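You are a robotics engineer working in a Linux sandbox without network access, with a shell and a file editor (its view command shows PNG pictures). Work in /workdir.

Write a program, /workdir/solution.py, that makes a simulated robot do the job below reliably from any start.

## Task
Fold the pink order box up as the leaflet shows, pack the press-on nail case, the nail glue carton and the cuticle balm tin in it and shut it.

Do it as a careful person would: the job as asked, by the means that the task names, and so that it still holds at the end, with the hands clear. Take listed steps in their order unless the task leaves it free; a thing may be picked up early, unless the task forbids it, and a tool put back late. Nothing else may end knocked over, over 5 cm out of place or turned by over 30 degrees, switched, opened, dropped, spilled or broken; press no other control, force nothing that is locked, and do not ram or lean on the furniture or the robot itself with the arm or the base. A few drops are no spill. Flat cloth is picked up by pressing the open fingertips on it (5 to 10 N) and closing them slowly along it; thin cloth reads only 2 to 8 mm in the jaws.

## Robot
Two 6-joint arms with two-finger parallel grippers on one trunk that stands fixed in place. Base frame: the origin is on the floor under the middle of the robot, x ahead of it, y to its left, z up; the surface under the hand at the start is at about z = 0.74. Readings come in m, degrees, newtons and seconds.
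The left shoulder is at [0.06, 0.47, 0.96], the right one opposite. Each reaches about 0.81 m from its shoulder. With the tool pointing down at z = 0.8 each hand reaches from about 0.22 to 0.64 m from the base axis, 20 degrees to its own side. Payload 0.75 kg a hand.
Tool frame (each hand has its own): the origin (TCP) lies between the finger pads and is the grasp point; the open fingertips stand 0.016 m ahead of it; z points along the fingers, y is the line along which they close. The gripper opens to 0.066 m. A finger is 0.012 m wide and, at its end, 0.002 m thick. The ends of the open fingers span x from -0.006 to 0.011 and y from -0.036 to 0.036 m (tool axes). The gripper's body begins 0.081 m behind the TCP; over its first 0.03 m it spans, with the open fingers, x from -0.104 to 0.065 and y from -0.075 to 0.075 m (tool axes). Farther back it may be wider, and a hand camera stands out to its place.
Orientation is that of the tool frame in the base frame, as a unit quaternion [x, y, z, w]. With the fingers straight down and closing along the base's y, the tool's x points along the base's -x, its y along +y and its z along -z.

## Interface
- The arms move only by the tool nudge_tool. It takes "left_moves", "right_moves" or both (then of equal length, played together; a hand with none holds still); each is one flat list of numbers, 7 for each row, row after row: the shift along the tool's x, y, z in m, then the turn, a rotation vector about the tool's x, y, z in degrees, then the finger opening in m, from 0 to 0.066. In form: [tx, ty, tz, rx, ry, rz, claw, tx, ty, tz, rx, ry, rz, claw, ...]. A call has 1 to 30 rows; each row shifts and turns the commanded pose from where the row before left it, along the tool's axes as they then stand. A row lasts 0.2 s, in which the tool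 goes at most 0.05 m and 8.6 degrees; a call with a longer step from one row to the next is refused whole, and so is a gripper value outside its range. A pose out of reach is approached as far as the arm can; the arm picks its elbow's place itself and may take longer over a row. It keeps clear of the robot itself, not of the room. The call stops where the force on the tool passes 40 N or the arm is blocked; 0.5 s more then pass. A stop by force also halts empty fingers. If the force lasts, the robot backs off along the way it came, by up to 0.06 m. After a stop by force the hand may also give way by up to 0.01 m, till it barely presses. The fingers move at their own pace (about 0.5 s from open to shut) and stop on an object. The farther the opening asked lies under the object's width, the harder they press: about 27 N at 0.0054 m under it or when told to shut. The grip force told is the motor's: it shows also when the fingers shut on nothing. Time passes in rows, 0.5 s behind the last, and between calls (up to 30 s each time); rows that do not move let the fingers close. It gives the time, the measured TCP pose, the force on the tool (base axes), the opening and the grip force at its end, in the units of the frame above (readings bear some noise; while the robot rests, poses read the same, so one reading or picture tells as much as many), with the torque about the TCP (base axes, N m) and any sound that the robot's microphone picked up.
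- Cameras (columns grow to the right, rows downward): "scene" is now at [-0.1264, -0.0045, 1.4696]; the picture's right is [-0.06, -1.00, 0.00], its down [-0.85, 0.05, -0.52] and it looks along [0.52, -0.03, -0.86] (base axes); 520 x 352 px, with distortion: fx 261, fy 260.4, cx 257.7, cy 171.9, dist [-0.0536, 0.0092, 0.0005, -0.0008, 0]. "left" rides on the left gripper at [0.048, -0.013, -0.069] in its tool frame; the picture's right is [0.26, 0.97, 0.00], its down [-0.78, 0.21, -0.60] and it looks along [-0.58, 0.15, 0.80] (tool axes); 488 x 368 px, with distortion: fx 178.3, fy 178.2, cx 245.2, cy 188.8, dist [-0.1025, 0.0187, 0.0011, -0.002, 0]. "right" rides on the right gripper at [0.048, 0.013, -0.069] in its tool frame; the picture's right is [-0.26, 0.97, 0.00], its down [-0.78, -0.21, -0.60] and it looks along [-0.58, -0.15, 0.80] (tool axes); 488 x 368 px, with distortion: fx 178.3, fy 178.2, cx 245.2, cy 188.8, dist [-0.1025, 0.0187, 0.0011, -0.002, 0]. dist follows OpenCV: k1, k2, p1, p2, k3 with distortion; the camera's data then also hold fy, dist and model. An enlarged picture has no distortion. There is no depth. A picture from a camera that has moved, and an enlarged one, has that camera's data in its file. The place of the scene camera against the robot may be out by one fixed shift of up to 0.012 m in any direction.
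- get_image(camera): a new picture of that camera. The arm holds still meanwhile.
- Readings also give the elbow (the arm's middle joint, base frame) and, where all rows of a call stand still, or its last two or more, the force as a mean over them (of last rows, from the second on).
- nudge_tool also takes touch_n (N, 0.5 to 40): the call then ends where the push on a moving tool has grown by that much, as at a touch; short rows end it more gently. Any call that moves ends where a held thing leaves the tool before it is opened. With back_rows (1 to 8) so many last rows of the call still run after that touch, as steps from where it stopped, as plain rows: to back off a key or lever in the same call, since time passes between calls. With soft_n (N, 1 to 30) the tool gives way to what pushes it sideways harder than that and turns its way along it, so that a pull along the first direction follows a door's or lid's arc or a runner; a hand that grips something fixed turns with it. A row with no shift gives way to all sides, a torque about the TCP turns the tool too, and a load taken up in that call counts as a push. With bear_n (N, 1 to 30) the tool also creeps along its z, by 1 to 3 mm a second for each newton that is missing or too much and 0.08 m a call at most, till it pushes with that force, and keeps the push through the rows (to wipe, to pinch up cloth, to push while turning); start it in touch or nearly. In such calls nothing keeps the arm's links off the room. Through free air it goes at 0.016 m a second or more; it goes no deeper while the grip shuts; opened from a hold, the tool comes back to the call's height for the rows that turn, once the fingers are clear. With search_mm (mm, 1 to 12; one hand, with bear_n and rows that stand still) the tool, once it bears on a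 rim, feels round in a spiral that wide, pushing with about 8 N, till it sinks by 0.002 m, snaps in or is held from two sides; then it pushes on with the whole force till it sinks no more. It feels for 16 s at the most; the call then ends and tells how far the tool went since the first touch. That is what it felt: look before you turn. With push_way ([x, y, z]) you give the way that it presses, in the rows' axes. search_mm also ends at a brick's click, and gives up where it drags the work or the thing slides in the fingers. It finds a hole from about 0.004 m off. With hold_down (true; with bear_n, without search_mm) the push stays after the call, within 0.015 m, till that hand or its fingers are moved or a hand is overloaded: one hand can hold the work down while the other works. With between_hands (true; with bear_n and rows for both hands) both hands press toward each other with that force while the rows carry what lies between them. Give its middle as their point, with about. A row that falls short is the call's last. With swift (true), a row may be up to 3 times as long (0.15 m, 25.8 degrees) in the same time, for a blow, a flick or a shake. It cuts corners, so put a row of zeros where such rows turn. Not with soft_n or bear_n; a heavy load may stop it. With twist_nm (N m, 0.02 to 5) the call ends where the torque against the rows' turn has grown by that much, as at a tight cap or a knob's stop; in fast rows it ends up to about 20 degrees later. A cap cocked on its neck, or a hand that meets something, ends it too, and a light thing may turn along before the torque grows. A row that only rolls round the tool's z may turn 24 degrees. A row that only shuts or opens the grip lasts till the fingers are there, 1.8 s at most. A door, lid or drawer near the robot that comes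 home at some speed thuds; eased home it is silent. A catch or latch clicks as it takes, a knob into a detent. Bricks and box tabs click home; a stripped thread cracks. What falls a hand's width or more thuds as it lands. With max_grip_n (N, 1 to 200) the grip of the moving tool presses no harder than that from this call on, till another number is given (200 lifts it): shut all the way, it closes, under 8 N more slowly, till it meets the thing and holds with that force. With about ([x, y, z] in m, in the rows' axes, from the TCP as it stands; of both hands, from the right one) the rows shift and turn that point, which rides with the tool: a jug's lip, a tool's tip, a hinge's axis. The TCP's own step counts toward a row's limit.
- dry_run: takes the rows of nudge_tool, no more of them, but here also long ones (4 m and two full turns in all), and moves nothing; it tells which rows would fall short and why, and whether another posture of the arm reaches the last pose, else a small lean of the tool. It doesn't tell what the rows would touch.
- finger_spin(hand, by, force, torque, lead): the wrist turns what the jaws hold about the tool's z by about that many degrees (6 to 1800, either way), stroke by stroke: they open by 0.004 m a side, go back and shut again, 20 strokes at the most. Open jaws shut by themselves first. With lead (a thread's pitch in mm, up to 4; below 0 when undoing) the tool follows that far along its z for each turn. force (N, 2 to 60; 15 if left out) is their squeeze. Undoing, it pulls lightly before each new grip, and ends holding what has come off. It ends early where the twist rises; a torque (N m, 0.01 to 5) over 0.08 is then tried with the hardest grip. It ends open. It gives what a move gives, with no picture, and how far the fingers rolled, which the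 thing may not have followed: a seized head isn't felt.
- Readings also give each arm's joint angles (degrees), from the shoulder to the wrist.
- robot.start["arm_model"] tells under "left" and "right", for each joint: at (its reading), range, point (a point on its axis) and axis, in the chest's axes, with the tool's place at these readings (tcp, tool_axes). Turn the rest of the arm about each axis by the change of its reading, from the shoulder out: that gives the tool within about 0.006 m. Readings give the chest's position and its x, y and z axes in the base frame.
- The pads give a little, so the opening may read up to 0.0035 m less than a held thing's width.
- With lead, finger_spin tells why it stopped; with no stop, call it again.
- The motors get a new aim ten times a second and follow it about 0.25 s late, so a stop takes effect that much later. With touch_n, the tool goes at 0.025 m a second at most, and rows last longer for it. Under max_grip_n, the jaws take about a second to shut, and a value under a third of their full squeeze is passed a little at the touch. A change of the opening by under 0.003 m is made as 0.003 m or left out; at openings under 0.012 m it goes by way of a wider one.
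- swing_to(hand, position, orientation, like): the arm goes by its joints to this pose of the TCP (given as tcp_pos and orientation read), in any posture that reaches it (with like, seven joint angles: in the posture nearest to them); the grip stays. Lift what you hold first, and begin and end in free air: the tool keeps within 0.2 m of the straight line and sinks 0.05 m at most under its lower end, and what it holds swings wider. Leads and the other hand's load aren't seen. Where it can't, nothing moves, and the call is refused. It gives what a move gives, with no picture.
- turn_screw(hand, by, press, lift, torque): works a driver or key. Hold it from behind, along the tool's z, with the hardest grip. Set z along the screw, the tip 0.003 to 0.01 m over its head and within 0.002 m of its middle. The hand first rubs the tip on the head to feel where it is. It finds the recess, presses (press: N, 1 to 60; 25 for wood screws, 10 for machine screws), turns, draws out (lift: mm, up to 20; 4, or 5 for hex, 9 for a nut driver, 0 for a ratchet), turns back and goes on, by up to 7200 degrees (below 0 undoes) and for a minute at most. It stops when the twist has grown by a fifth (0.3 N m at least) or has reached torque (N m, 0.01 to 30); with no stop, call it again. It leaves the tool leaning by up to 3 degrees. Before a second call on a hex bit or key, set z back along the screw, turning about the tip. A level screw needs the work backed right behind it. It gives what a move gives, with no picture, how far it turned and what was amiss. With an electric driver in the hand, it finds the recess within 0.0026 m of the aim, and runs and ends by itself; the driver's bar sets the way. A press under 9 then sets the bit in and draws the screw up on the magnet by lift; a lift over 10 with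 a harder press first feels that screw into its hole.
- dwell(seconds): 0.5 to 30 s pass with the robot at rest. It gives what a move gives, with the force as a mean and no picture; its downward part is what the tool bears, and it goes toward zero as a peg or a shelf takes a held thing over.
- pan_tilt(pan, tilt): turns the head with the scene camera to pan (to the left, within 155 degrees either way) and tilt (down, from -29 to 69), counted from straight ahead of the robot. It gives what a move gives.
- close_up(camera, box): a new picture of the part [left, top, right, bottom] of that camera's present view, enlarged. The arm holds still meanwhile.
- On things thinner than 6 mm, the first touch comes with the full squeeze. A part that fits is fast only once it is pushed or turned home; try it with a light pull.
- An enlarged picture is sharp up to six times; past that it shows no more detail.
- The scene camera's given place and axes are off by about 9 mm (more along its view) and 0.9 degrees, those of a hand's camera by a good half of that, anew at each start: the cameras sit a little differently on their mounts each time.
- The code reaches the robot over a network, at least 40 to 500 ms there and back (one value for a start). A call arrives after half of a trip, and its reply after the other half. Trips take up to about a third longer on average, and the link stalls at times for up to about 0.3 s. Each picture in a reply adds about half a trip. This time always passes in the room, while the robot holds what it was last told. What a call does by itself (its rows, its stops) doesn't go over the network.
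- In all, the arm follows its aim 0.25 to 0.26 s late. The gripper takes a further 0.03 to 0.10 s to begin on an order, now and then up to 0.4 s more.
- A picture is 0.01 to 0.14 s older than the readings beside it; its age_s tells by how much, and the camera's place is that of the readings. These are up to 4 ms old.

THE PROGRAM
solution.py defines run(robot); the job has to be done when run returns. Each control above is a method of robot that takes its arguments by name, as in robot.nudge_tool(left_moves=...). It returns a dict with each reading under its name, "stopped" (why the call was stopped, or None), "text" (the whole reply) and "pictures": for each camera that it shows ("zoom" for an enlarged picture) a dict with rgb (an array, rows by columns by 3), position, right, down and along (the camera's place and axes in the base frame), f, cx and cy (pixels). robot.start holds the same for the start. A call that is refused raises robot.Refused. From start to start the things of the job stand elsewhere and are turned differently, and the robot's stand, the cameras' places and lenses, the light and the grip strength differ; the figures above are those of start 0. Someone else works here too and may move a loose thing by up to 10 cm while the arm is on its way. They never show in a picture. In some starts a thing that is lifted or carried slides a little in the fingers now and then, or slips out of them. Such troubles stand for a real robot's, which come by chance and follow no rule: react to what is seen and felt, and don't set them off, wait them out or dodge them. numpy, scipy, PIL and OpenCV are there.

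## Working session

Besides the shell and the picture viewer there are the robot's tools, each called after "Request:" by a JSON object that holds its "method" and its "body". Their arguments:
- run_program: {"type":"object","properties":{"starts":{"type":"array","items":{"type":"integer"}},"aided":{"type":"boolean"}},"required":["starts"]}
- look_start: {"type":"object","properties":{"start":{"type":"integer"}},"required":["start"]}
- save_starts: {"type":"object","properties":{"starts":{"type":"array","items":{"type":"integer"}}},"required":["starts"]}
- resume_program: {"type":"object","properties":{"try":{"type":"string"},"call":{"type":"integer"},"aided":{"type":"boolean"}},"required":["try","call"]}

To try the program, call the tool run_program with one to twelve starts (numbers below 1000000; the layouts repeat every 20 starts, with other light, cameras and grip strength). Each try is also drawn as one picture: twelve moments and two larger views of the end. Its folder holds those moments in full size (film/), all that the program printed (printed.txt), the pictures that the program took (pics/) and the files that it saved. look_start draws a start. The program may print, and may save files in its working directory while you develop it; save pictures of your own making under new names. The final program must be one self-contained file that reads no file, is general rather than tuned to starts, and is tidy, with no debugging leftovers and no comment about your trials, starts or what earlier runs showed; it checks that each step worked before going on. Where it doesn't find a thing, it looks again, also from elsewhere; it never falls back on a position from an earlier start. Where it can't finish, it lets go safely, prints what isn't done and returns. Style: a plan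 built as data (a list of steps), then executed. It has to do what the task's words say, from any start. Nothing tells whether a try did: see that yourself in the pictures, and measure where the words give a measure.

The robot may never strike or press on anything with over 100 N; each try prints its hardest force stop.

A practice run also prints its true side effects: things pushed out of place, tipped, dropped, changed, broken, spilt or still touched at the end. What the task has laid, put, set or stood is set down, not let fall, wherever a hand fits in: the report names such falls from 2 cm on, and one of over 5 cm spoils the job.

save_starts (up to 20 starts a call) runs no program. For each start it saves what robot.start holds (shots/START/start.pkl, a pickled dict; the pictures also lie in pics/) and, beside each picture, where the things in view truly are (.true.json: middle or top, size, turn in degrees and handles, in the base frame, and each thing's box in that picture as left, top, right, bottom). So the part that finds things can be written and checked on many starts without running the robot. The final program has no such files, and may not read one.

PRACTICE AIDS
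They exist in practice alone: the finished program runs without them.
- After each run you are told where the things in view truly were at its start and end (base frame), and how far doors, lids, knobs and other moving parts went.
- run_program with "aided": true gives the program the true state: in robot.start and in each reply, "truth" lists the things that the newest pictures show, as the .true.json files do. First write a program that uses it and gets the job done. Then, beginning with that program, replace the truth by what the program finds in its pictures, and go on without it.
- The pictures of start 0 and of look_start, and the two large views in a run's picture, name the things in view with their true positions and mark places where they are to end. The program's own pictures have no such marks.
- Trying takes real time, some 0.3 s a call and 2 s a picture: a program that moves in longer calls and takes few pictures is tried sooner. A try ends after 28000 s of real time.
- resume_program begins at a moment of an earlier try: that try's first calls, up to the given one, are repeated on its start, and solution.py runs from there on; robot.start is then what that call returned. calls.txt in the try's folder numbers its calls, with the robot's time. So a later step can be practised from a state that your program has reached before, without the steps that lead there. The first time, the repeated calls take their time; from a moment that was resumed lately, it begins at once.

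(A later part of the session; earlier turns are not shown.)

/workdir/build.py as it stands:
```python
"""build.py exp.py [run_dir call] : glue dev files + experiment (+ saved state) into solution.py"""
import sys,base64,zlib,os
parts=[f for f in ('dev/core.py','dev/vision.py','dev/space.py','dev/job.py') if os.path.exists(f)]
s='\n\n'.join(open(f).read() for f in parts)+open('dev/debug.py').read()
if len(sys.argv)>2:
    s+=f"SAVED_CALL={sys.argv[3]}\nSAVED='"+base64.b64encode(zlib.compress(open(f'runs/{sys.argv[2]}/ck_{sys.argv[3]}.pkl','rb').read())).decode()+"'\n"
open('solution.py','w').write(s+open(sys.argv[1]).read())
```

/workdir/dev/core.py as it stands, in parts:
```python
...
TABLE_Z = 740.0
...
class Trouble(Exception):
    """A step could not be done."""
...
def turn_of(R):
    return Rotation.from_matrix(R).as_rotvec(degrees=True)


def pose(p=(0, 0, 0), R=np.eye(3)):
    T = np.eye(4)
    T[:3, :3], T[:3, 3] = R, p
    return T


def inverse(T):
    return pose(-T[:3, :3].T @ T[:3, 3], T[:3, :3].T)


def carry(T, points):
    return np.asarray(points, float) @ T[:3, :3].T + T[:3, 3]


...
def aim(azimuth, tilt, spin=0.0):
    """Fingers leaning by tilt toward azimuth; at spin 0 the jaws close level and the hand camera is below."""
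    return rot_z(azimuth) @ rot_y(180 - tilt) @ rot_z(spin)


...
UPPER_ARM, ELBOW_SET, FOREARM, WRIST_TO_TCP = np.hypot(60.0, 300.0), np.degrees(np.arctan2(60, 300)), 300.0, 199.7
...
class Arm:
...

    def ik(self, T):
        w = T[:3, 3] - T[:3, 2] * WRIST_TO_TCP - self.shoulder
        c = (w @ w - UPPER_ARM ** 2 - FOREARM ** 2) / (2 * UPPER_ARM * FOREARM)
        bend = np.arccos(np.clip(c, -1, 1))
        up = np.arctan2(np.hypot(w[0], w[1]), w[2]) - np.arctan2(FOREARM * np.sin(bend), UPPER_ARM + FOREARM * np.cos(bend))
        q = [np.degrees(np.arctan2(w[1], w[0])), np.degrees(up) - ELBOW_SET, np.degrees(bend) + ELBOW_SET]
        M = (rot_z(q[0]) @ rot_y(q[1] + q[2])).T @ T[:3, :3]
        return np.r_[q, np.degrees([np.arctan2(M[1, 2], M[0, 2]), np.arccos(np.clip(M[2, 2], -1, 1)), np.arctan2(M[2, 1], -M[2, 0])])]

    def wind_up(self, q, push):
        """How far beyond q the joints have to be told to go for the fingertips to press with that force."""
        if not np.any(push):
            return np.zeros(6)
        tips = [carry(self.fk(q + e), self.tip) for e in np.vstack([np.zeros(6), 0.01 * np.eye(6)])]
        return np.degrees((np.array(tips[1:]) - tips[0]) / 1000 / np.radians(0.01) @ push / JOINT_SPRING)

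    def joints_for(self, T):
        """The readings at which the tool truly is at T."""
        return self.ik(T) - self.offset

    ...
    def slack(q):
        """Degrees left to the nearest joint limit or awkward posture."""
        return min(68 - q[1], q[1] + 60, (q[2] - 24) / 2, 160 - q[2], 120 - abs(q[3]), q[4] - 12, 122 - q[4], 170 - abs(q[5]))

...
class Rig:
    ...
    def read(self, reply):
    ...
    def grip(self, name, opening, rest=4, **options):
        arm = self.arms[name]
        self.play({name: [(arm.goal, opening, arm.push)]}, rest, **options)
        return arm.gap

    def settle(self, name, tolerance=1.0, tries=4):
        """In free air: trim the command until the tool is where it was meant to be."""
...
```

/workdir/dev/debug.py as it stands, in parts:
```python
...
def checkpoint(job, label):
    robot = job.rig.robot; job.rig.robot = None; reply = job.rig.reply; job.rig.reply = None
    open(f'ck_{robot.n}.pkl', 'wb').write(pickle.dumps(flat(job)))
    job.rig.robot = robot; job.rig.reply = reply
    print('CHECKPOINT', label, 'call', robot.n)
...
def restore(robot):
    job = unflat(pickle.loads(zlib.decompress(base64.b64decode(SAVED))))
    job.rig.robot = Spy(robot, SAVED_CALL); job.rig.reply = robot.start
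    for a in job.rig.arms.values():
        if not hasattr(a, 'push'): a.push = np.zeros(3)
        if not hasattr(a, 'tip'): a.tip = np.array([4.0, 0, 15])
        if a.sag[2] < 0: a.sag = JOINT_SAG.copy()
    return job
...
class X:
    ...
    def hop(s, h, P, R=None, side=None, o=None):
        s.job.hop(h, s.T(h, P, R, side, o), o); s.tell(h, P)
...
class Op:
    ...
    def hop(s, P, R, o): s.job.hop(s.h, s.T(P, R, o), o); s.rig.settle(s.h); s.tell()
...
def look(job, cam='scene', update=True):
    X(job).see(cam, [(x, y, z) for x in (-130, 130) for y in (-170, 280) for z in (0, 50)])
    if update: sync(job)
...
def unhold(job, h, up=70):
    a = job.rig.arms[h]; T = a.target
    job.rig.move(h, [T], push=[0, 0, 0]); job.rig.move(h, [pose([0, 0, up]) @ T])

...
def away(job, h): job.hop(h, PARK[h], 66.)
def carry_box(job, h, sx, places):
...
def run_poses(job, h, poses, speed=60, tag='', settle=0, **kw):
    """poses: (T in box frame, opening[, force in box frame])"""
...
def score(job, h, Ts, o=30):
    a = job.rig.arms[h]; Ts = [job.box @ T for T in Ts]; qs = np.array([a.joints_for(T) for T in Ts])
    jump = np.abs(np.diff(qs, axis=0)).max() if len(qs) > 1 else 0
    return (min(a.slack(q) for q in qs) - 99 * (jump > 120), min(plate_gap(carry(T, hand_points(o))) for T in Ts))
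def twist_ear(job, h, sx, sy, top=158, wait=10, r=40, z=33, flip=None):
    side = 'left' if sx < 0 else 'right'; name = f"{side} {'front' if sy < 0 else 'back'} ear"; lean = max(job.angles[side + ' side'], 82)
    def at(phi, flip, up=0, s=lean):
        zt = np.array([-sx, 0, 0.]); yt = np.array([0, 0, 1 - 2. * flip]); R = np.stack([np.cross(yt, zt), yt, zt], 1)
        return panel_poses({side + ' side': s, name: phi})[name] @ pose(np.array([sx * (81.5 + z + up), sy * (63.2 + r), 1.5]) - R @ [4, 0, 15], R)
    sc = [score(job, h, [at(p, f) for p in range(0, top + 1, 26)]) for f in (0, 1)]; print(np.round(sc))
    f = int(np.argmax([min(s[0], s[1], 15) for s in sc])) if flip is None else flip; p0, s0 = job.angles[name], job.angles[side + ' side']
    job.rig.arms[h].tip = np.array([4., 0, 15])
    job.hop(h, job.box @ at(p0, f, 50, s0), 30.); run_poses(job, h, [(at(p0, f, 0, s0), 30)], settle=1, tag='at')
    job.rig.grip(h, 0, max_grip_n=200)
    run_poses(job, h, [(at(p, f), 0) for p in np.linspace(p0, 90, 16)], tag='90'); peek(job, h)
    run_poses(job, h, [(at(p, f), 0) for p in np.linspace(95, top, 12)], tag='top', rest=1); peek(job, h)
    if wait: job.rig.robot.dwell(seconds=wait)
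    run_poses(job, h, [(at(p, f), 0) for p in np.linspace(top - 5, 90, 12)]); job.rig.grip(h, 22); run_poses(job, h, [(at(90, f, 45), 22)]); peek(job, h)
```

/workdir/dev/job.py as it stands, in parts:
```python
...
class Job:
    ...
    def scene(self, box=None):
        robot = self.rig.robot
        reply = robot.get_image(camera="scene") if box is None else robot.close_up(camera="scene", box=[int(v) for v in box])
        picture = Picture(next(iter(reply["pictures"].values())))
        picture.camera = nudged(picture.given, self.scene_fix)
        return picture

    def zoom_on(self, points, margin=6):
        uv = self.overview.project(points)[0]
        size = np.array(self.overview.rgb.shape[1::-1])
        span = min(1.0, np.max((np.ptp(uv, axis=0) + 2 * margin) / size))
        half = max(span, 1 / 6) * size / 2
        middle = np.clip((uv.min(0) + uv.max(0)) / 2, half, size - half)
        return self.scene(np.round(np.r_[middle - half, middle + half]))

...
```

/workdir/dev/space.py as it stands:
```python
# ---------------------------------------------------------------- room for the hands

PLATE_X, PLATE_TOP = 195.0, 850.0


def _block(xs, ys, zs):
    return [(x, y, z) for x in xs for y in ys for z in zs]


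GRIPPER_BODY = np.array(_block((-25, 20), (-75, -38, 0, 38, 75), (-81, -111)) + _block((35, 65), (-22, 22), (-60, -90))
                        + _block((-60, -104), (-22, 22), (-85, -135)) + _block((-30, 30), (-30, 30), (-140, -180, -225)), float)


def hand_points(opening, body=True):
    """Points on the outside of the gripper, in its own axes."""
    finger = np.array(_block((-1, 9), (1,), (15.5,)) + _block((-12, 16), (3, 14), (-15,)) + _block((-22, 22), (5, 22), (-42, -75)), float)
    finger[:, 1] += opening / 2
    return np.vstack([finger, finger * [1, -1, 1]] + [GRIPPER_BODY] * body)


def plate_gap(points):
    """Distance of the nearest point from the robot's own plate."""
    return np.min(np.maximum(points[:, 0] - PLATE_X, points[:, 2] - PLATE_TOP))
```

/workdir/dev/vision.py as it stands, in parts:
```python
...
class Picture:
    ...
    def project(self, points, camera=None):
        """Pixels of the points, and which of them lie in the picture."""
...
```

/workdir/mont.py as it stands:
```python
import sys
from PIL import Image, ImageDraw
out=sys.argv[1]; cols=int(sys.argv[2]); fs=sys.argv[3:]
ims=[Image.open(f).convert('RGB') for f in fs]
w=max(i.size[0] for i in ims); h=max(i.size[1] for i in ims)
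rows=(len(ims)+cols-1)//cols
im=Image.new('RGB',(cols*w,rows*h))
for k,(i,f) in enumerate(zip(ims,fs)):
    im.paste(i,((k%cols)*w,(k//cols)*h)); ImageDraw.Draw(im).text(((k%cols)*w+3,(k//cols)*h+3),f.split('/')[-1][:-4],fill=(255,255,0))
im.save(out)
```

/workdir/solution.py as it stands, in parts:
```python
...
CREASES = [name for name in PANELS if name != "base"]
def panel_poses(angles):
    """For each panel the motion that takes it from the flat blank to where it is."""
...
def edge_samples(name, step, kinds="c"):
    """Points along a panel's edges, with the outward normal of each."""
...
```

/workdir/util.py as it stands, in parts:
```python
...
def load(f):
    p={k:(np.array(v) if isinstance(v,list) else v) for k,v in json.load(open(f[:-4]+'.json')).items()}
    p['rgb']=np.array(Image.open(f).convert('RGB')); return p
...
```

View /workdir/v/a.png

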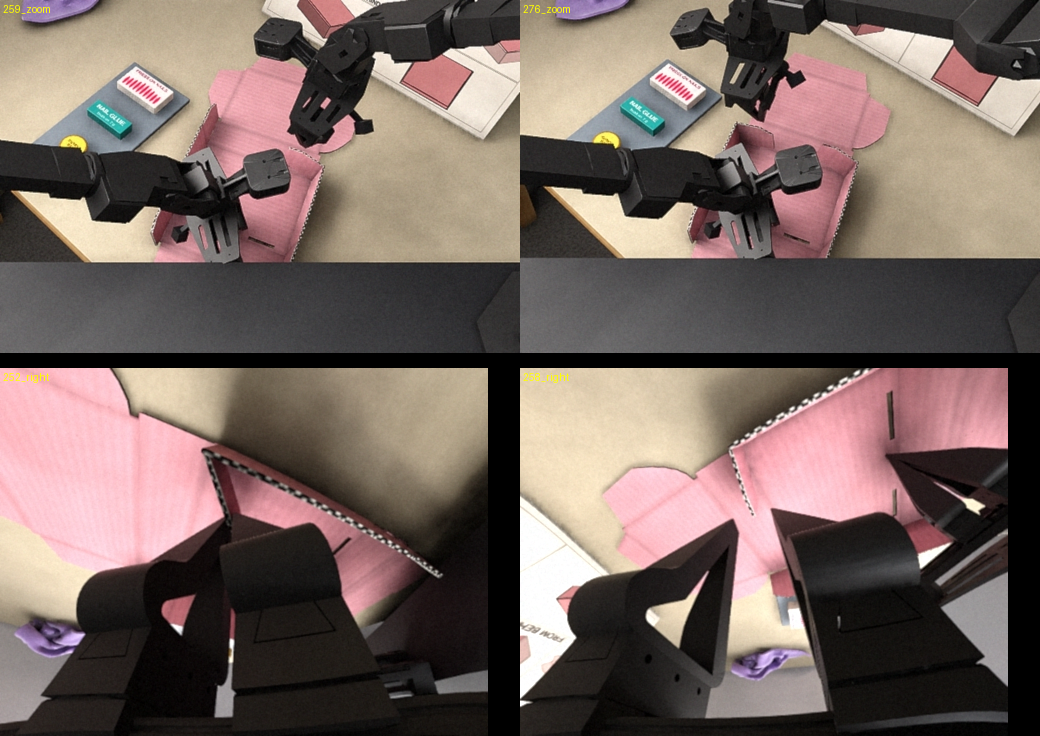

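```bash
cd /workdir && cat > e.py <<'E'
def run(robot):
    job=restore(robot); a=job.rig.arms['right']; out=[]
    job.rig.robot.pan_tilt(pan=-15,tilt=52); job.overview=job.scene()
    poses=[(aim(0,0,s),(400,-150,830)) for s in (0,90,-90)]+[(aim(50,55,s),(480,-20,860)) for s in (-150,-120,-90,-60,-30,0,30,60,90,120,150)]+[(aim(80,35,s),(400,-50,830)) for s in (-135,-45,0,45,135)]
    for R,p in poses:
        T=pose(p,R)
        if a.slack(a.joints_for(T))<0: print('skip',a.joints_for(T)); continue
        job.hop('right',T,20.)
        pic=job.zoom_on(carry(a.tool,[(x,y,z) for x in (-110,110) for y in (-90,90) for z in (20,-230)]))
        out.append((a.tool,a.q+a.offset,a.gap,pic.rgb,pic.focal,pic.centre,pic.camera))
    pickle.dump(out,open('carve.pkl','wb'))
E
python3 build.py e.py 007_start19 50
```

```text
(no output)
```

Request:
{"method": "resume_program", "body": {"try": "007_start19", "call": 50, "aided": true}}

```text
start 19: the program ran to its end; ended at 180 s after 21 calls; force stops 0; side effects: none; picture: runs/031_start19/film.png
truly, at the start (base frame, m): pink order box middle [0.359, 0.096, 0.741], turned -107.0 degrees; press-on nail case middle [0.453, 0.309, 0.756], turned -89.0 degrees; pink order box inside top [0.361, 0.095, 0.743], turned -107.0 degrees; nail glue carton middle [0.373, 0.308, 0.756], turned -89.0 degrees; cuticle balm tin middle [0.298, 0.307, 0.756], turned -89.0 degrees; pink order box right front ear middle [0.241, 0.021, 0.741], turned to -0.0 degrees (shut 90.0, open 0.0); pink order box right side middle [0.329, -0.005, 0.741], turned to -0.0 degrees (shut 90.0, open 0.0); pink order box front wall middle [0.273, 0.121, 0.741], turned to -0.0 degrees (shut 90.0, open 0.0); pink order box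 wall top middle [0.247, 0.129, 0.741], turned to -0.0 degrees (shut 90.0, open 0.0); pink order box inner wall middle [0.221, 0.137, 0.741], turned to 0.0 degrees (shut 90.0, open 0.0); pink order box right back ear middle [0.415, -0.03, 0.741], turned to 0.0 degrees (shut 90.0, open 0.0); pink order box back wall middle [0.446, 0.07, 0.741], turned to -0.0 degrees (shut 90.0, open 0.0); pink order box left front ear middle [0.3, 0.223, 0.741], turned to -0.0 degrees (shut 90.0, open 0.0); pink order box left side middle [0.389, 0.196, 0.741], turned to -0.0 degrees (shut 90.0, open 0.0); order board middle [0.373, 0.308, 0.744], turned -89.0 degrees; pink order box right lid wing middle [0.503, -0.046, 0.741], turned to 0.0 degrees (shut 90.0, open 0.0)
truly, at the end (base frame, m): pink order box middle [0.359, 0.096, 0.741], turned -107.0 degrees; press-on nail case middle [0.453, 0.309, 0.756], turned -89.0 degrees; pink order box inside top [0.361, 0.095, 0.743], turned -107.0 degrees; nail glue carton middle [0.373, 0.308, 0.756], turned -89.0 degrees; cuticle balm tin middle [0.298, 0.307, 0.756], turned -89.0 degrees; pink order box right back ear middle [0.415, -0.03, 0.741], turned to 0.0 degrees (shut 90.0, open 0.0); pink order box right side middle [0.329, -0.005, 0.741], turned to -0.0 degrees (shut 90.0, open 0.0); pink order box right lid wing middle [0.503, -0.046, 0.741], turned to 0.0 degrees (shut 90.0, open 0.0); pink order box back wall middle [0.446, 0.07, 0.741], turned to -0.0 degrees (shut 90.0, open 0.0); pink order box lid middle [0.527, 0.046, 0.741], turned to -0.0 degrees (shut 90.0, open 0.0); pink order box right front ear middle [0.241, 0.021, 0.741], turned to -0.0 degrees (shut 90.0, open 0.0); pink order box front wall middle [0.273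, 0.121, 0.741], turned to -0.0 degrees (shut 90.0, open 0.0); pink order box lid flap middle [0.604, 0.023, 0.741], turned to 0.0 degrees (shut 90.0, open 0.0); pink order box wall top middle [0.247, 0.129, 0.741], turned to -0.0 degrees (shut 90.0, open 0.0); pink order box left back ear middle [0.475, 0.171, 0.741], turned to 0.0 degrees (shut 90.0, open 0.0); pink order box left lid wing middle [0.557, 0.136, 0.741], turned to 0.0 degrees (shut 90.0, open 0.0)
truly, parts that move: pink order box right front ear turns from 90 (shut) to 0 (open) degrees: -0 at the start, -0 to -0 on the way, -0 at the end; pink order box right side turns from 90 (shut) to 0 (open) degrees: -0 at the start, -0 to -0 on the way, -0 at the end; pink order box front wall turns from 90 (shut) to 0 (open) degrees: -0 at the start, -0 to -0 on the way, -0 at the end; pink order box wall top turns from 90 (shut) to 0 (open) degrees: -0 at the start, -0 to -0 on the way, -0 at the end; pink order box inner wall turns from 90 (shut) to 0 (open) degrees: 0 at the start, 0 to 0 on the way, 0 at the end; pink order box right back ear turns from 90 (shut) to 0 (open) degrees: 0 at the start, 0 to 0 on the way, 0 at the end; pink order box back wall turns from 90 (shut) to 0 (open) degrees: -0 at the start, -0 to -0 on the way, -0 at the end; pink order box left front ear turns from 90 (shut) to 0 (open) degrees: -0 at the start, -0 to -0 on the way, -0 at the end
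skip [ 46.73  35.61  94.98 144.89   5.85  57.8 ]
skip [ 46.73  35.61  94.98 144.89   5.85  87.8 ]
skip [ 46.73  35.61  94.98 144.89   5.85 117.8 ]
skip [ 46.73  35.61  94.98 144.89   5.85 147.8 ]
skip [  46.73   35.61   94.98  144.89    5.85 -182.2 ]
skip [  46.73   35.61   94.98  144.89    5.85 -152.2 ]
skip [  46.73   35.61   94.98  144.89    5.85 -122.2 ]
skip [ 46.73  35.61  94.98 144.89   5.85 -92.2 ]
skip [ 46.73  35.61  94.98 144.89   5.85 -62.2 ]
skip [ 46.73  35.61  94.98 144.89   5.85 -32.2 ]
skip [ 46.73  35.61  94.98 144.89   5.85  -2.2 ]
```

```bash
cd /workdir && cat > carve.py <<'E'
import pickle
exec(open('dev/core.py').read()); exec(open('dev/vision.py').read())
D=pickle.load(open('runs/031_start19/carve.pkl','rb'))
ims=[]
def box(x,y,z): return np.array([(a,b,c) for a in x for b in y for c in z],float)
def draw(im,p,T,b,col):
    uv=p.project(carry(T,b))[0]
    cv2.polylines(im,[cv2.convexHull(uv.astype(np.float32)).astype(np.int32)],True,col,1)
exec(open('dev/handmodel.py').read())
for T,q,gap,rgb,f,c,cam in D:
    p=object.__new__(Picture); p.rgb=rgb;p.focal=f;p.centre=c;p.dist=np.zeros(5);p.camera=cam
    im=(255*(rgb/255.)**0.55).astype(np.uint8).copy()
    for b in parts(gap): draw(im,p,T,b,(0,255,0))
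    ims.append(im)
while len(ims)%3: ims.append(ims[0]*0)
cv2.imwrite('v/a.png',np.vstack([np.hstack(ims[i:i+3]) for i in range(0,len(ims),3)])[...,::-1])
E
cat > dev/handmodel.py <<'E'
def parts(g):
    out=[box((-32,22),(-75,75),(-81,-104)), box((-28,24),(-28,28),(-104,-200)), box((-114,-60),(-22,22),(-95,-138)), box((-62,-28),(-14,14),(-112,-135)), box((38,60),(2,24),(-60,-82))]
    for s in (-1,1):
        out.append(np.vstack([box((-1,9),(s*g/2,s*(g/2+1.3)),(15.5,)),box((-12,16),(s*(g/2+3),s*(g/2+14)),(-15,)),box((-25,18),(s*(g/2+2),s*(g/2+24)),(-45,-81))]))
    return out
E
python3 carve.py
```

```text
(no output)
```

View /workdir/v/a.png

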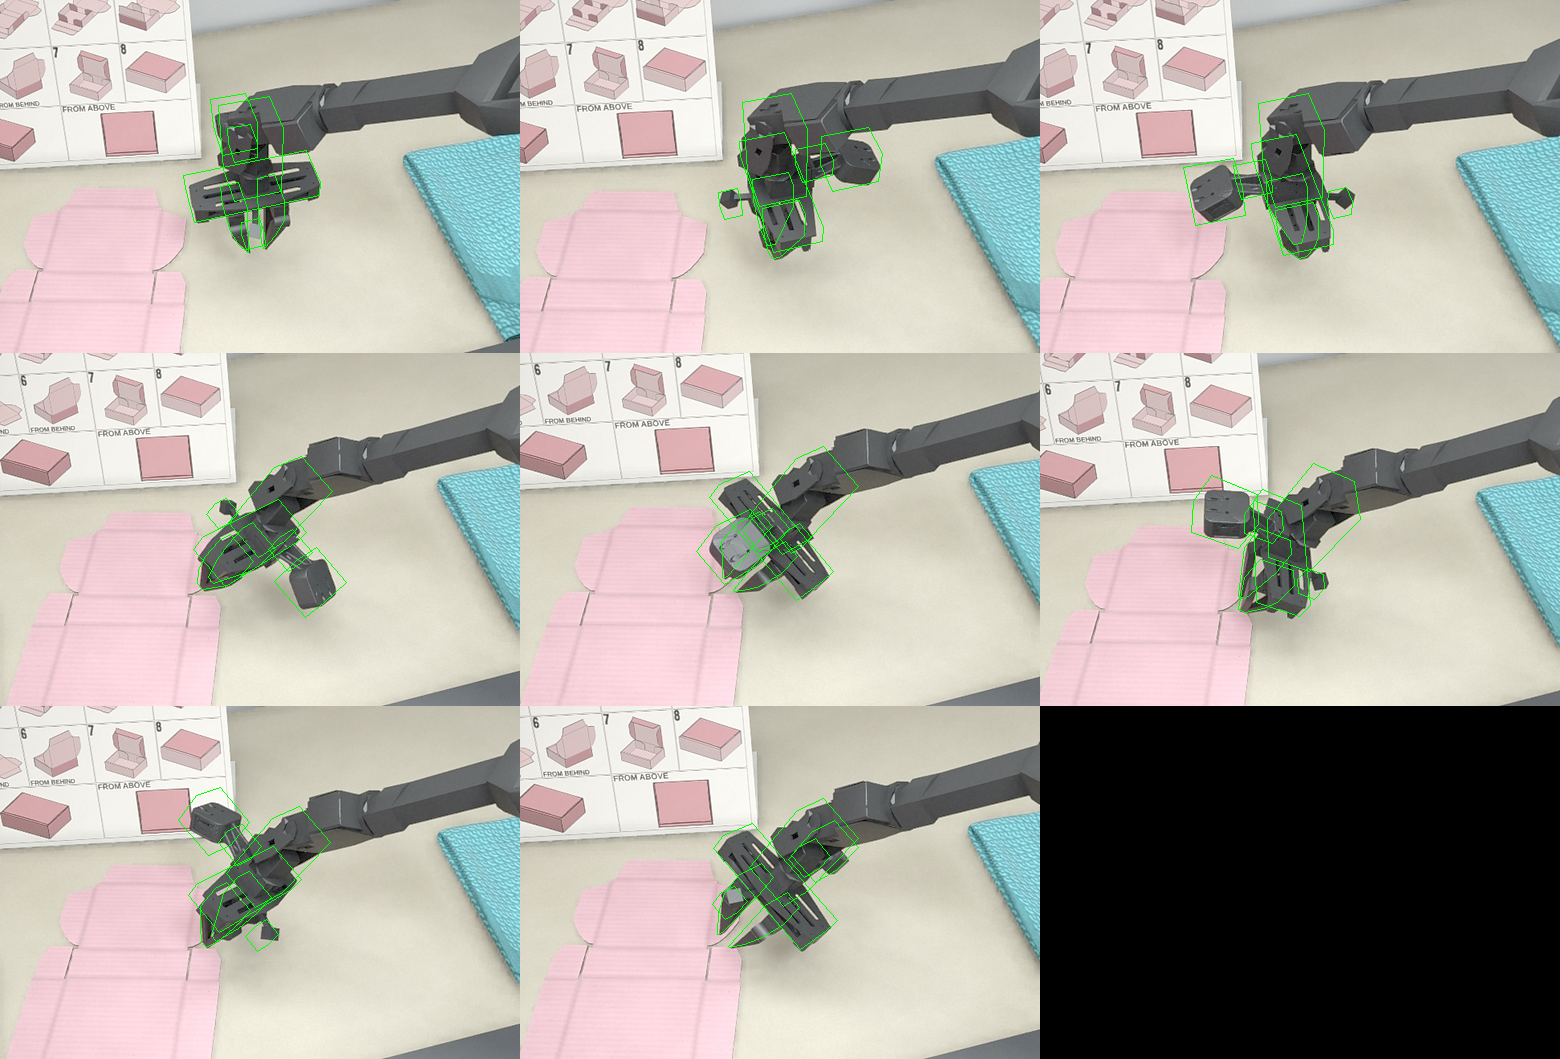

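```bash
cd /workdir && python3 - <<'E'
s=open('dev/core.py').read()
old=s[s.index("    def ik(self, T):"):s.index("    def wind_up")]
new='''    def ik(self, T):
        """Joint angles for one pose or for an array of poses."""
        x, y, z = np.moveaxis(T[..., :3, 3] - T[..., :3, 2] * WRIST_TO_TCP - self.shoulder, -1, 0)
        bend = np.arccos(np.clip((x * x + y * y + z * z - UPPER_ARM ** 2 - FOREARM ** 2) / (2 * UPPER_ARM * FOREARM), -1, 1))
        up = np.arctan2(np.hypot(x, y), z) - np.arctan2(FOREARM * np.sin(bend), UPPER_ARM + FOREARM * np.cos(bend))
        turn, slope = np.arctan2(y, x)[..., None], (up + bend)[..., None]
        out = np.cos(turn) * T[..., 0, :3] + np.sin(turn) * T[..., 1, :3]
        v = np.cos(turn) * T[..., 1, :3] - np.sin(turn) * T[..., 0, :3]
        u, w = np.cos(slope) * out - np.sin(slope) * T[..., 2, :3], np.sin(slope) * out + np.cos(slope) * T[..., 2, :3]
        q = [turn[..., 0], up, bend, np.arctan2(v[..., 2], u[..., 2]), np.arccos(np.clip(w[..., 2], -1, 1)), np.arctan2(w[..., 1], -w[..., 0])]
        return np.degrees(np.stack(q, -1)) + [0, -ELBOW_SET, ELBOW_SET, 0, 0, 0]

'''
s=s.replace(old,new)
s=s.replace("        return min(68 - q[1], q[1] + 60, (q[2] - 24) / 2, 160 - q[2], 120 - abs(q[3]), q[4] - 12, 122 - q[4], 170 - abs(q[5]))",
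"        q = np.moveaxis(q, -1, 0)\n        return np.min([68 - q[1], q[1] + 60, (q[2] - 24) / 2, 160 - q[2], 120 - abs(q[3]), q[4] - 12, 122 - q[4], 170 - abs(q[5])], 0)")
s=s.replace("    return np.asarray(points, float) @ T[:3, :3].T + T[:3, 3]","    \"\"\"The points as moved by T, or by each of an array of motions.\"\"\"\n    return np.asarray(points, float) @ np.swapaxes(T[..., :3, :3], -1, -2) + (T[:3, 3] if T.ndim == 2 else T[..., None, :3, 3])")
open('dev/core.py','w').write(s)
E
cat > dev/space.py <<'E'
# ---------------------------------------------------------------- room for the hands

PLATE_X, PLATE_TOP = 195.0, 850.0
TIP = np.array([4.0, 0.0, 15.5])


def hand_blocks(opening):
    """The gripper as blocks [(low, high) along x, y, z] in its own axes."""
    blocks = [((-30, 26), (-75, 75), (-100, -81)), ((-28, 26), (-28, 28), (-225, -100)), ((-114, -60), (-22, 22), (-138, -95)),
              ((-60, -28), (-14, 14), (-135, -112)), ((26, 66), (-24, 24), (-90, -66))]
    for xs, thick, zs in (((-4, 11), 5, (4, 15.5)), ((-10, 15), 12, (-15, 4)), ((-20, 18), 21, (-45, -15)), ((-25, 22), 26, (-81, -45))):
        blocks += [(xs, (opening / 2, opening / 2 + thick), zs), (xs, (-opening / 2 - thick, -opening / 2), zs)]
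    return np.array(blocks, float)


def hand_points(opening, step=45.0):
    """Points on the edges of the gripper's blocks."""
    points = []
    for block in hand_blocks(opening):
        ticks = [np.linspace(low, high, 2 + int((high - low) / step)) for low, high in block]
        points += [(x, y, z) for x in ticks[0] for y in ticks[1] for z in ticks[2]]
    return np.array(points)


def block_gap(points, block):
    """Distance of each point from a block; negative inside."""
    d = np.abs(points - block.mean(1)) - np.ptp(block, axis=1) / 2
    return np.linalg.norm(np.maximum(d, 0), axis=-1) + np.minimum(d.max(-1), 0)


def _shut_hand_field():
    grid = np.stack(np.meshgrid(*(np.arange(low, low + 330, 4.0) for low in FIELD_CORNER), indexing="ij"), -1)
    return np.min([block_gap(grid, block) for block in hand_blocks(0.0)], 0).astype(np.float32)


FIELD_CORNER = np.array([-180.0, -164.0, -270.0])
SHUT_HAND_FIELD = _shut_hand_field()


def shut_hand_gap(poses, points):
    """For each pose of a shut hand, its distance from the nearest of the points."""
    poses, points = poses.astype(np.float32), np.asarray(points, np.float32)
    local = (points - poses[:, None, :3, 3]) @ poses[:, :3, :3]
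    cell = np.clip((local - FIELD_CORNER.astype(np.float32)) / 4 + 0.5, 0, len(SHUT_HAND_FIELD) - 1).astype(np.int16)
    return SHUT_HAND_FIELD[cell[..., 0], cell[..., 1], cell[..., 2]].min(1)


def plate_gap(points):
    """Distance of the nearest point from the robot's own plate."""
    return np.min(np.maximum(points[..., 0] - PLATE_X, points[..., 2] - PLATE_TOP), -1)
E
cat >> dev/debug.py <<'E'
GRIPPER_BODY = hand_points(0)[hand_points(0)[:, 2] < -60]
def raised_points(angles):
    poses = panel_poses(angles); pts = np.vstack([carry(poses[n], edge_samples(n, 10, 'c-')[0] - [0, 0, 1.5]) for n in CREASES if len(edge_samples(n, 10, 'c-')[0])])
    return pts[pts[:, 2] > 8]
def choose_hold(job, h, work, spots, states=None):
    """work: [(T in box frame, opening)] of the other hand"""
    a = job.rig.arms[h]; V = [(s, az, t, sp) for s in spots for t in (0, 10, 18, 25, 32, 38) for az in (range(0, 360, 20) if t else [0]) for sp in range(0, 360, 30)]
    Ts = np.array([pose(np.r_[s, 3.] - R @ TIP, R) for s, az, t, sp in V for R in [aim(az, t, sp)]])
    W = job.box @ Ts; slack = a.slack(a.joints_for(W)); ok = slack > 2; Ts, W, slack = Ts[ok], W[ok], slack[ok]; V = [v for v, k in zip(V, ok) if k]
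    if not len(V): raise Trouble('no hold')
    other = shut_hand_gap(Ts, np.vstack([carry(T, hand_points(o, 30)) for T, o in work]))
    walls = shut_hand_gap(Ts, np.vstack([raised_points(dict(job.angles, **s)) for s in (states or [{}])] + [[(0, 0, 999)]]))
    plate = plate_gap(carry(W, hand_points(0))); low = carry(Ts, GRIPPER_BODY)[..., 2].min(1)
    m = np.stack([2 * slack, other - 5, walls * 1.5, plate - 5, low - 10], 1); v = np.minimum(m.min(1), 25) + 0.05 * np.minimum(m, 40).sum(1) - 0.1 * np.array([x[2] for x in V])
    k = v.argmax(); print('   hold', V[k], 'slack,other,walls,plate,low', np.array([slack[k], other[k], walls[k], plate[k], low[k]]).round()); return Ts[k], v[k]
def hold_at(job, h, T, force=18):
    a = job.rig.arms[h]; a.tip = TIP; up = lambda d: pose([0, 0, d]) @ T
    job.hop(h, job.box @ up(70), 0.0); run_poses(job, h, [(up(8), 0)], speed=120, settle=1); run_poses(job, h, [(T, 0, (0, 0, -force))], speed=30, rest=1, tag='hold')
def ear_pose(sx, sy, phi, flip, up=0, s=82, r=40, z=33):
    side = 'left' if sx < 0 else 'right'; name = f"{side} {'front' if sy < 0 else 'back'} ear"
    zt = np.array([-sx, 0, 0.]); yt = np.array([0, 0, 1 - 2. * flip]); R = np.stack([np.cross(yt, zt), yt, zt], 1)
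    return panel_poses({side + ' side': s, name: phi})[name] @ pose(np.array([sx * (81.5 + z + up), sy * (63.2 + r), 1.5]) - R @ [4, 0, 15], R)
E
cat > t.py <<'E'
exec(open('solution.py').read().split('def run(robot)')[0])
import time
class R: 
    start=None; Refused=Exception
job=restore(R)
for place in [(335,-140,-160),(330,-130,-165),(340,-130,-150),(335,-150,-170)]:
    job.place=np.array(place,float); print(place)
    for sx,sy in ((1,1),(1,-1),(-1,-1)):
      for h,g in (('right','left'),('left','right')):
        for f in (0,1):
            Ts=[ear_pose(sx,sy,p,f) for p in range(0,159,22)]; sc=score(job,h,Ts)
            if min(sc)>0:
                print(sx,sy,h,f,np.round(sc),end='')
                choose_hold(job,g,[(T,20) for T in Ts],[(x,y) for x in (-50,0,50) for y in (-150,-40,0,45,100)])
E
python3 build.py e.py 030_start5 226 && time python3 t.py
```

```text
(335, -140, -160)
1 1 right 0 [11.  9.]   hold ((-50, -150), 0, 0, 120) slack,other,walls,plate,low [19. 61. 27. 58. 84.]
-1 -1 right 1 [  8. 106.]   hold ((50, -150), 340, 10, 0) slack,other,walls,plate,low [17. 20. 21. 13. 72.]
(330, -130, -165)
1 1 right 0 [11.  9.]   hold ((-50, -150), 0, 0, 120) slack,other,walls,plate,low [19. 61. 27. 66. 84.]
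-1 -1 right 1 [  6. 109.]   hold ((50, -150), 340, 10, 0) slack,other,walls,plate,low [19. 20. 21. 13. 72.]
(340, -130, -150)
1 1 right 0 [12. 13.]   hold ((-50, -150), 0, 0, 210) slack,other,walls,plate,low [21. 45. 25. 51. 84.]
-1 -1 right 1 [ 6. 94.]   hold ((50, -150), 0, 10, 30) slack,other,walls,plate,low [20. 23. 26.  7. 72.]
(335, -150, -170)
1 1 right 0 [11.  9.]   hold ((0, -150), 0, 0, 150) slack,other,walls,plate,low [17. 43. 56. 49. 84.]
-1 -1 right 1 [ 10. 121.]   hold ((50, -150), 340, 10, 0) slack,other,walls,plate,low [15. 20. 21. 18. 72.]
real	0m8.830s
user	0m7.388s
sys	0m1.321s
```

```bash
cd /workdir && cat > e.py <<'E'
import re
def run(robot):
    job=restore(robot); a=job.rig.arms['right']
    job.hop('right',pose((400,-150,900),aim(0,0)),20.); job.rig.settle('right')
    first=True
    for y in (-150,):
      for spin,o in ((0,0),(90,0),(90,66),(180,0)):
        res=[]
        for z in (3,15,25,35,45,60,80,100):
            T=a.told; rows=[]; xs=list(np.arange(330,155,-6))
            for x in xs:
                B=pose((x,y,TABLE_Z+z+15.5),aim(0,0,spin)); s=inverse(T)@B; rows+= [*(s[:3,3]/1000),*turn_of(s[:3,:3]),o/1000]; T=B
            r=robot.dry_run(right_moves=[float(v) for v in rows])
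            if first: print(r['text'][:900]); first=False
            m=re.search(r'row[s]? (\d+)',r['text'])
            res.append((z,int(xs[int(m.group(1))-1]) if m else None))
        print(y,spin,o,res)
E
python3 build.py e.py 007_start19 50
```

```text
(no output)
```

Request:
{"method": "resume_program", "body": {"try": "007_start19", "call": 50}}

```text
start 19: the program ran to its end; ended at 131 s after 35 calls; force stops 0; side effects: none; picture: runs/032_start19/film.png
truly, at the start (base frame, m): pink order box middle [0.359, 0.096, 0.741], turned -107.0 degrees; press-on nail case middle [0.453, 0.309, 0.756], turned -89.0 degrees; pink order box inside top [0.361, 0.095, 0.743], turned -107.0 degrees; nail glue carton middle [0.373, 0.308, 0.756], turned -89.0 degrees; cuticle balm tin middle [0.298, 0.307, 0.756], turned -89.0 degrees; pink order box right front ear middle [0.241, 0.021, 0.741], turned to -0.0 degrees (shut 90.0, open 0.0); pink order box right side middle [0.329, -0.005, 0.741], turned to -0.0 degrees (shut 90.0, open 0.0); pink order box front wall middle [0.273, 0.121, 0.741], turned to -0.0 degrees (shut 90.0, open 0.0); pink order box wall top middle [0.247, 0.129, 0.741], turned to -0.0 degrees (shut 90.0, open 0.0); pink order box inner wall middle [0.221, 0.137, 0.741], turned to 0.0 degrees (shut 90.0, open 0.0); pink order box right back ear middle [0.415, -0.03, 0.741], turned to 0.0 degrees (shut 90.0, open 0.0); pink order box back wall middle [0.446, 0.07, 0.741], turned to -0.0 degrees (shut 90.0, open 0.0); pink order box left front ear middle [0.3, 0.223, 0.741], turned to -0.0 degrees (shut 90.0, open 0.0); pink order box left side middle [0.389, 0.196, 0.741], turned to -0.0 degrees (shut 90.0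, open 0.0); order board middle [0.373, 0.308, 0.744], turned -89.0 degrees; pink order box right lid wing middle [0.503, -0.046, 0.741], turned to 0.0 degrees (shut 90.0, open 0.0)
truly, at the end (base frame, m): pink order box middle [0.359, 0.096, 0.741], turned -107.0 degrees; press-on nail case middle [0.453, 0.309, 0.756], turned -89.0 degrees; pink order box inside top [0.361, 0.095, 0.743], turned -107.0 degrees; nail glue carton middle [0.373, 0.308, 0.756], turned -89.0 degrees; cuticle balm tin middle [0.298, 0.307, 0.756], turned -89.0 degrees; pink order box right back ear middle [0.415, -0.03, 0.741], turned to 0.0 degrees (shut 90.0, open 0.0); pink order box right lid wing middle [0.503, -0.046, 0.741], turned to 0.0 degrees (shut 90.0, open 0.0); pink order box right side middle [0.329, -0.005, 0.741], turned to -0.0 degrees (shut 90.0, open 0.0); pink order box back wall middle [0.446, 0.07, 0.741], turned to -0.0 degrees (shut 90.0, open 0.0); pink order box lid middle [0.527, 0.046, 0.741], turned to -0.0 degrees (shut 90.0, open 0.0); pink order box right front ear middle [0.241, 0.021, 0.741], turned to -0.0 degrees (shut 90.0, open 0.0); order board middle [0.373, 0.308, 0.744], turned -89.0 degrees; pink order box lid flap middle [0.604, 0.023, 0.741], turned to 0.0 degrees (shut 90.0, open 0.0); pink order box left front ear middle [0.3, 0.223, 0.741], turned to -0.0 degrees (shut 90.0, open 0.0); pink order box front wall middle [0.273, 0.121, 0.741], turned to -0.0 degrees (shut 90.0, open 0.0); pink order box left side middle [0.389, 0.196, 0.741], turned to -0.0 degrees (shut 90.0, open 0.0)
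truly, parts that move: pink order box right front ear turns from 90 (shut) to 0 (open) degrees: -0 at the start, -0 to -0 on the way, -0 at the end; pink order box right side turns from 90 (shut) to 0 (open) degrees: -0 at the start, -0 to -0 on the way, -0 at the end; pink order box front wall turns from 90 (shut) to 0 (open) degrees: -0 at the start, -0 to -0 on the way, -0 at the end; pink order box wall top turns from 90 (shut) to 0 (open) degrees: -0 at the start, -0 to -0 on the way, -0 at the end; pink order box inner wall turns from 90 (shut) to 0 (open) degrees: 0 at the start, 0 to 0 on the way, 0 at the end; pink order box right back ear turns from 90 (shut) to 0 (open) degrees: 0 at the start, 0 to 0 on the way, 0 at the end; pink order box back wall turns from 90 (shut) to 0 (open) degrees: -0 at the start, -0 to -0 on the way, -0 at the end; pink order box left front ear turns from 90 (shut) to 0 (open) degrees: -0 at the start, -0 to -0 on the way, -0 at the end
right hand would fall short: row 17, 18, 19, 20, 21, 22, 23, 24, 25, 26, 27, 28, 29, 30 (row 17: the arm would meet the robot's body; short by 0.004 m and 0.0 degrees; no clear posture reaches the last pose from here)
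-150 0 0 [(3, 234), (15, 198), (25, 198), (35, 198), (45, 192), (60, 186), (80, 186), (100, None)]
-150 90 0 [(3, 246), (15, 210), (25, 210), (35, 204), (45, 204), (60, 198), (80, 192), (100, None)]
-150 90 66 [(3, 246), (15, 210), (25, 210), (35, 204), (45, 204), (60, 198), (80, 192), (100, None)]
-150 180 0 [(3, 198), (15, 198), (25, 198), (35, 198), (45, 192), (60, 186), (80, 180), (100, None)]
```

```bash
cd /workdir && sed -i 's/PLATE_X, PLATE_TOP = 195.0, 850.0/PLATE_X, PLATE_TOP = 180.0, 836.0/; s/((-30, 26), (-75, 75), (-100, -81))/((-30, 26), (-75, 75), (-100, -76))/; s/((26, 66), (-24, 24), (-90, -66))/((26, 66), (-24, 24), (-90, -68))/' dev/space.py && python3 build.py e.py 030_start5 226 && sed -i 's/for sx,sy in ((1,1),(1,-1),(-1,-1))/for sx,sy in ((1,-1),(-1,-1))/; s/for place in .*/for place in [(335,-140,-160),(340,-135,-168),(350,-140,-160)]:/' t.py && python3 t.py
```

```text
(335, -140, -160)
-1 -1 right 1 [  8. 122.]   hold ((50, -150), 0, 10, 30) slack,other,walls,plate,low [20. 23. 26. 24. 74.]
(340, -135, -168)
1 -1 right 1 [24.  0.]   hold ((-50, -150), 60, 18, 210) slack,other,walls,plate,low [ 22.  38.  28. 120.  69.]
-1 -1 right 1 [  5. 139.]   hold ((50, -150), 0, 10, 30) slack,other,walls,plate,low [20. 23. 26. 28. 74.]
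(350, -140, -160)
-1 -1 right 1 [  5. 137.]   hold ((50, -150), 0, 10, 30) slack,other,walls,plate,low [19. 23. 26. 27. 74.]
```

```bash
cd /workdir && python3 - <<'E'
s=open('dev/debug.py').read()
a=s.index("def twist_ear"); b=s.index("GRIPPER_BODY = hand")
s=s[:a]+s[b:]+'''
def twist_ear(job, h, sx, sy, spots, top=158, wait=10):
    g = 'left' if h == 'right' else 'right'; side = 'left' if sx < 0 else 'right'; name = f"{side} {'front' if sy < 0 else 'back'} ear"
    at = lambda p, f, up=0, s=85: ear_pose(sx, sy, p, f, up, s); p0, s0 = job.angles[name], job.angles[side + ' side']
    sc = [score(job, h, [at(p, f) for p in np.linspace(p0, top, 8)], 20) for f in (0, 1)]; print(name, np.round(sc))
    f = int(np.argmax([min(s[0], s[1], 15) for s in sc]))
    hold_at(job, g, choose_hold(job, g, [(at(p, f, u), 20) for p in np.linspace(p0, top, 9) for u in (0, 45)], spots)[0])
    job.rig.arms[h].tip = np.array([4., 0, 15])
    job.hop(h, job.box @ at(p0, f, 50, s0), 20.); run_poses(job, h, [(at(p0, f, 0, s0), 20)], settle=1)
    job.rig.grip(h, 0, max_grip_n=200)
    run_poses(job, h, [(at(p, f), 0) for p in np.arange(p0, top + 1, 5.5)], tag='top', rest=1)
    if wait: job.rig.robot.dwell(seconds=wait)
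    run_poses(job, h, [(at(p, f), 0) for p in np.linspace(top - 5, 90, 12)]); job.rig.grip(h, 20); run_poses(job, h, [(at(90, f, 45), 20)])
    unhold(job, g); away(job, h); away(job, g); look(job)
'''
open('dev/debug.py','w').write(s)
E
cat > e.py <<'E'
def run(robot):
    job=restore(robot); away(job,'right'); unhold(job,'left'); away(job,'left'); look(job)
    carry_box(job,'right',-1,[(322,-160,-135),(345,-160,-172)]); away(job,'right'); look(job)
    checkpoint(job,'carried')
    twist_ear(job,'right',1,1,[(x,y) for x in (-50,0) for y in (-150,-100,-40)])
    twist_ear(job,'right',1,-1,[(x,y) for x in (-50,-25) for y in (-150,-135)])
    twist_ear(job,'right',-1,-1,[(x,y) for x in (50,25) for y in (-150,-135)])
    carry_box(job,'right',-1,[(325,-135,-165),(310,-112,-158)]); away(job,'right'); look(job)
    checkpoint(job,'ears')
E
python3 build.py e.py 030_start5 226
```

```text
(no output)
```

Request:
{"method": "resume_program", "body": {"try": "030_start5", "call": 226, "aided": true}}

```text
start 5: the program crashed; ended at 525 s after 23 calls; force stops 0; side effects: none; picture: runs/033_start5/film.png
truly, at the start (base frame, m): pink order box middle [0.327, -0.139, 0.741], turned -146.0 degrees; press-on nail case middle [0.509, -0.004, 0.756], turned -132.0 degrees; pink order box inside top [0.328, -0.14, 0.743], turned -146.0 degrees; nail glue carton middle [0.45, 0.05, 0.756], turned -132.0 degrees; cuticle balm tin middle [0.394, 0.1, 0.756], turned -132.0 degrees; pink order box left front ear middle [0.362, -0.003, 0.741], turned to -0.0 degrees (shut 90.0, open 0.0); order board middle [0.45, 0.05, 0.744], turned -132.0 degrees; pink order box back wall middle [0.378, -0.214, 0.741], turned to -0.0 degrees (shut 90.0, open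 0.0); pink order box right side middle [0.24, -0.198, 0.741], turned to -0.0 degrees (shut 90.0, open 0.0); pink order box front wall middle [0.276, -0.064, 0.741], turned to -0.0 degrees (shut 90.0, open 0.0); pink order box inner wall middle [0.246, -0.02, 0.741], turned to 0.0 degrees (shut 90.0, open 0.0); pink order box left side middle [0.414, -0.08, 0.741], turned to -0.0 degrees (shut 90.0, open 0.0); pink order box wall top middle [0.261, -0.042, 0.741], turned to -0.0 degrees (shut 90.0, open 0.0); pink order box right back ear middle [0.29, -0.272, 0.741], turned to 0.0 degrees (shut 90.0, open 0.0); pink order box right front ear middle [0.188, -0.121, 0.741], turned to -0.0 degrees (shut 90.0, open 0.0); pink order box left back ear middle [0.464, -0.154, 0.741], turned to 0.0 degrees (shut 90.0, open 0.0)
truly, at the end (base frame, m): pink order box middle [0.351, -0.161, 0.742], turned -171.0 degrees; press-on nail case middle [0.509, -0.003, 0.756], turned -132.0 degrees; pink order box inside top [0.352, -0.163, 0.743], turned -171.0 degrees; nail glue carton middle [0.45, 0.05, 0.756], turned -132.0 degrees; cuticle balm tin middle [0.395, 0.101, 0.756], turned -132.0 degrees; pink order box wall top middle [0.333, -0.045, 0.742], turned to 0.0 degrees (shut 90.0, open 0.0); pink order box inner wall middle [0.329, -0.019, 0.742], turned to 0.0 degrees (shut 90.0, open 0.0); pink order box front wall middle [0.337, -0.072, 0.742], turned to -0.0 degrees (shut 90.0, open 0.0); pink order box right front ear middle [0.253, -0.083, 0.765], turned to -0.5 degrees (shut 90.0, open 0.0); pink order box left front ear middle [0.423, -0.056, 0.764], turned to -1.2 degrees (shut 90.0, open 0.0); pink order box right side middle [0.267, -0.174, 0.765], turned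 to 80.8 degrees (shut 90.0, open 0.0); pink order box left side middle [0.437, -0.148, 0.765], turned to 77.6 degrees (shut 90.0, open 0.0); order board middle [0.45, 0.05, 0.744], turned -132.0 degrees; pink order box right back ear middle [0.303, -0.239, 0.769], turned to 76.5 degrees (shut 90.0, open 0.0); pink order box left back ear middle [0.421, -0.213, 0.77], turned to 91.2 degrees (shut 90.0, open 0.0); pink order box back wall middle [0.365, -0.25, 0.742], turned to -0.0 degrees (shut 90.0, open 0.0)
truly, parts that move: pink order box left front ear turns from 90 (shut) to 0 (open) degrees: -0 at the start, -1.2 to -0 on the way, -1.2 at the end; pink order box back wall turns from 90 (shut) to 0 (open) degrees: -0 at the start, -0.8 to 0.1 on the way, -0 at the end; pink order box right side turns from 90 (shut) to 0 (open) degrees: -0 at the start, -0 to 83.8 on the way, 80.8 at the end; pink order box front wall turns from 90 (shut) to 0 (open) degrees: -0 at the start, -1.3 to 1.8 on the way, -0 at the end; pink order box inner wall turns from 90 (shut) to 0 (open) degrees: 0 at the start, 0 to 0 on the way, 0 at the end; pink order box left side turns from 90 (shut) to 0 (open) degrees: -0 at the start, -0 to 82.3 on the way, 77.6 at the end; pink order box wall top turns from 90 (shut) to 0 (open) degrees: -0 at the start, -0 to -0 on the way, 0 at the end; pink order box right back ear turns from 90 (shut) to 0 (open) degrees: 0 at the start, -1 to 128.6 on the way, 76.5 at the end
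   SEE 231 scene box [0.322, -0.149, 0.742] -113.0 tilt 0; right side 80.8; right back ear 76.6; right front ear 1.4; left back ear 91.2; front wall 0.8
   moved [-0. -0.] 0.0 now [ 315.6 -148.1 -113.2]
   pick (0, 0) [ 18. 100.  82.]
  pinch [-85.1   1.1  23.9] err [-0.4  1.1  0.6] F [-2.  1.  6.] gap 1.8
   SEE 246 scene box [0.351, -0.161, 0.742] -171.0 tilt 0; right front ear -0.5; front wall -0.0; left side 77.6
   moved [0.3 0.5] 0.6 now [ 344.8 -160.6 -171.4]
CHECKPOINT carried call 246
right back ear [[  20.   24.]
 [-107.   23.]]
   hold ((0, -150), 0, 0, 120) slack,other,walls,plate,low [14. 41. 57. 65. 86.]
Traceback (most recent call last):
  File "solution.py", line 974, in run
    twist_ear(job,'right',1,1,[(x,y) for x in (-50,0) for y in (-150,-100,-40)])
    ~~~~~~~~~^^^^^^^^^^^^^^^^^^^^^^^^^^^^^^^^^^^^^^^^^^^^^^^^^^^^^^^^^^^^^^^^^^^
  File "solution.py", line 960, in twist_ear
    hold_at(job, g, choose_hold(job, g, [(at(p, f, u), 20) for p in np.linspace(p0, top, 9) for u in (0, 45)], spots)[0])
    ~~~~~~~^^^^^^^^^^^^^^^^^^^^^^^^^^^^^^^^^^^^^^^^^^^^^^^^^^^^^^^^^^^^^^^^^^^^^^^^^^^^^^^^^^^^^^^^^^^^^^^^^^^^^^^^^^^^^^
  File "solution.py", line 949, in hold_at
    job.hop(h, job.box @ up(70), 0.0); run_poses(job, h, [(up(8), 0)], speed=120, settle=1); run_poses(job, h, [(T, 0, (0, 0, -force))], speed=30, rest=1, tag='hold')
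                                       ~~~~~~~~~^^^^^^^^^^^^^^^^^^^^^^^^^^^^^^^^^^^^^^^^^^^
  File "solution.py", line 925, in run_poses
    if settle: rig.settle(h)
               ~~~~~~~~~~^^^
  File "solution.py", line 240, in settle
    self.play({name: [(arm.goal, arm.opening, arm.push)]}, rest=1)
    ~~~~~~~~~^^^^^^^^^^^^^^^^^^^^^^^^^^^^^^^^^^^^^^^^^^^^^^^^^^^^^
  File "solution.py", line 194, in play
    self.read(self.robot.nudge_tool(**moves, **options))
              ~~~~~~~~~~~~~~~~~~~~~^^^^^^^^^^^^^^^^^^^^
  File "solution.py", line 702, in call
    r = f(**kw); self.n += 1
Refused: row 1 steps farther than a row can; nothing moved
```

```bash
cd /workdir && tail -5 runs/033_start5/calls.txt | cut -c1-400; python3 mont.py v/a.png 2 $(ls runs/033_start5/film/*.png | tail -2)
```

```text
244 512.4 s nudge_tool
245 517.5 s nudge_tool
246 517.8 s close_up
247 523.1 s nudge_tool
248 524.4 s nudge_tool
```

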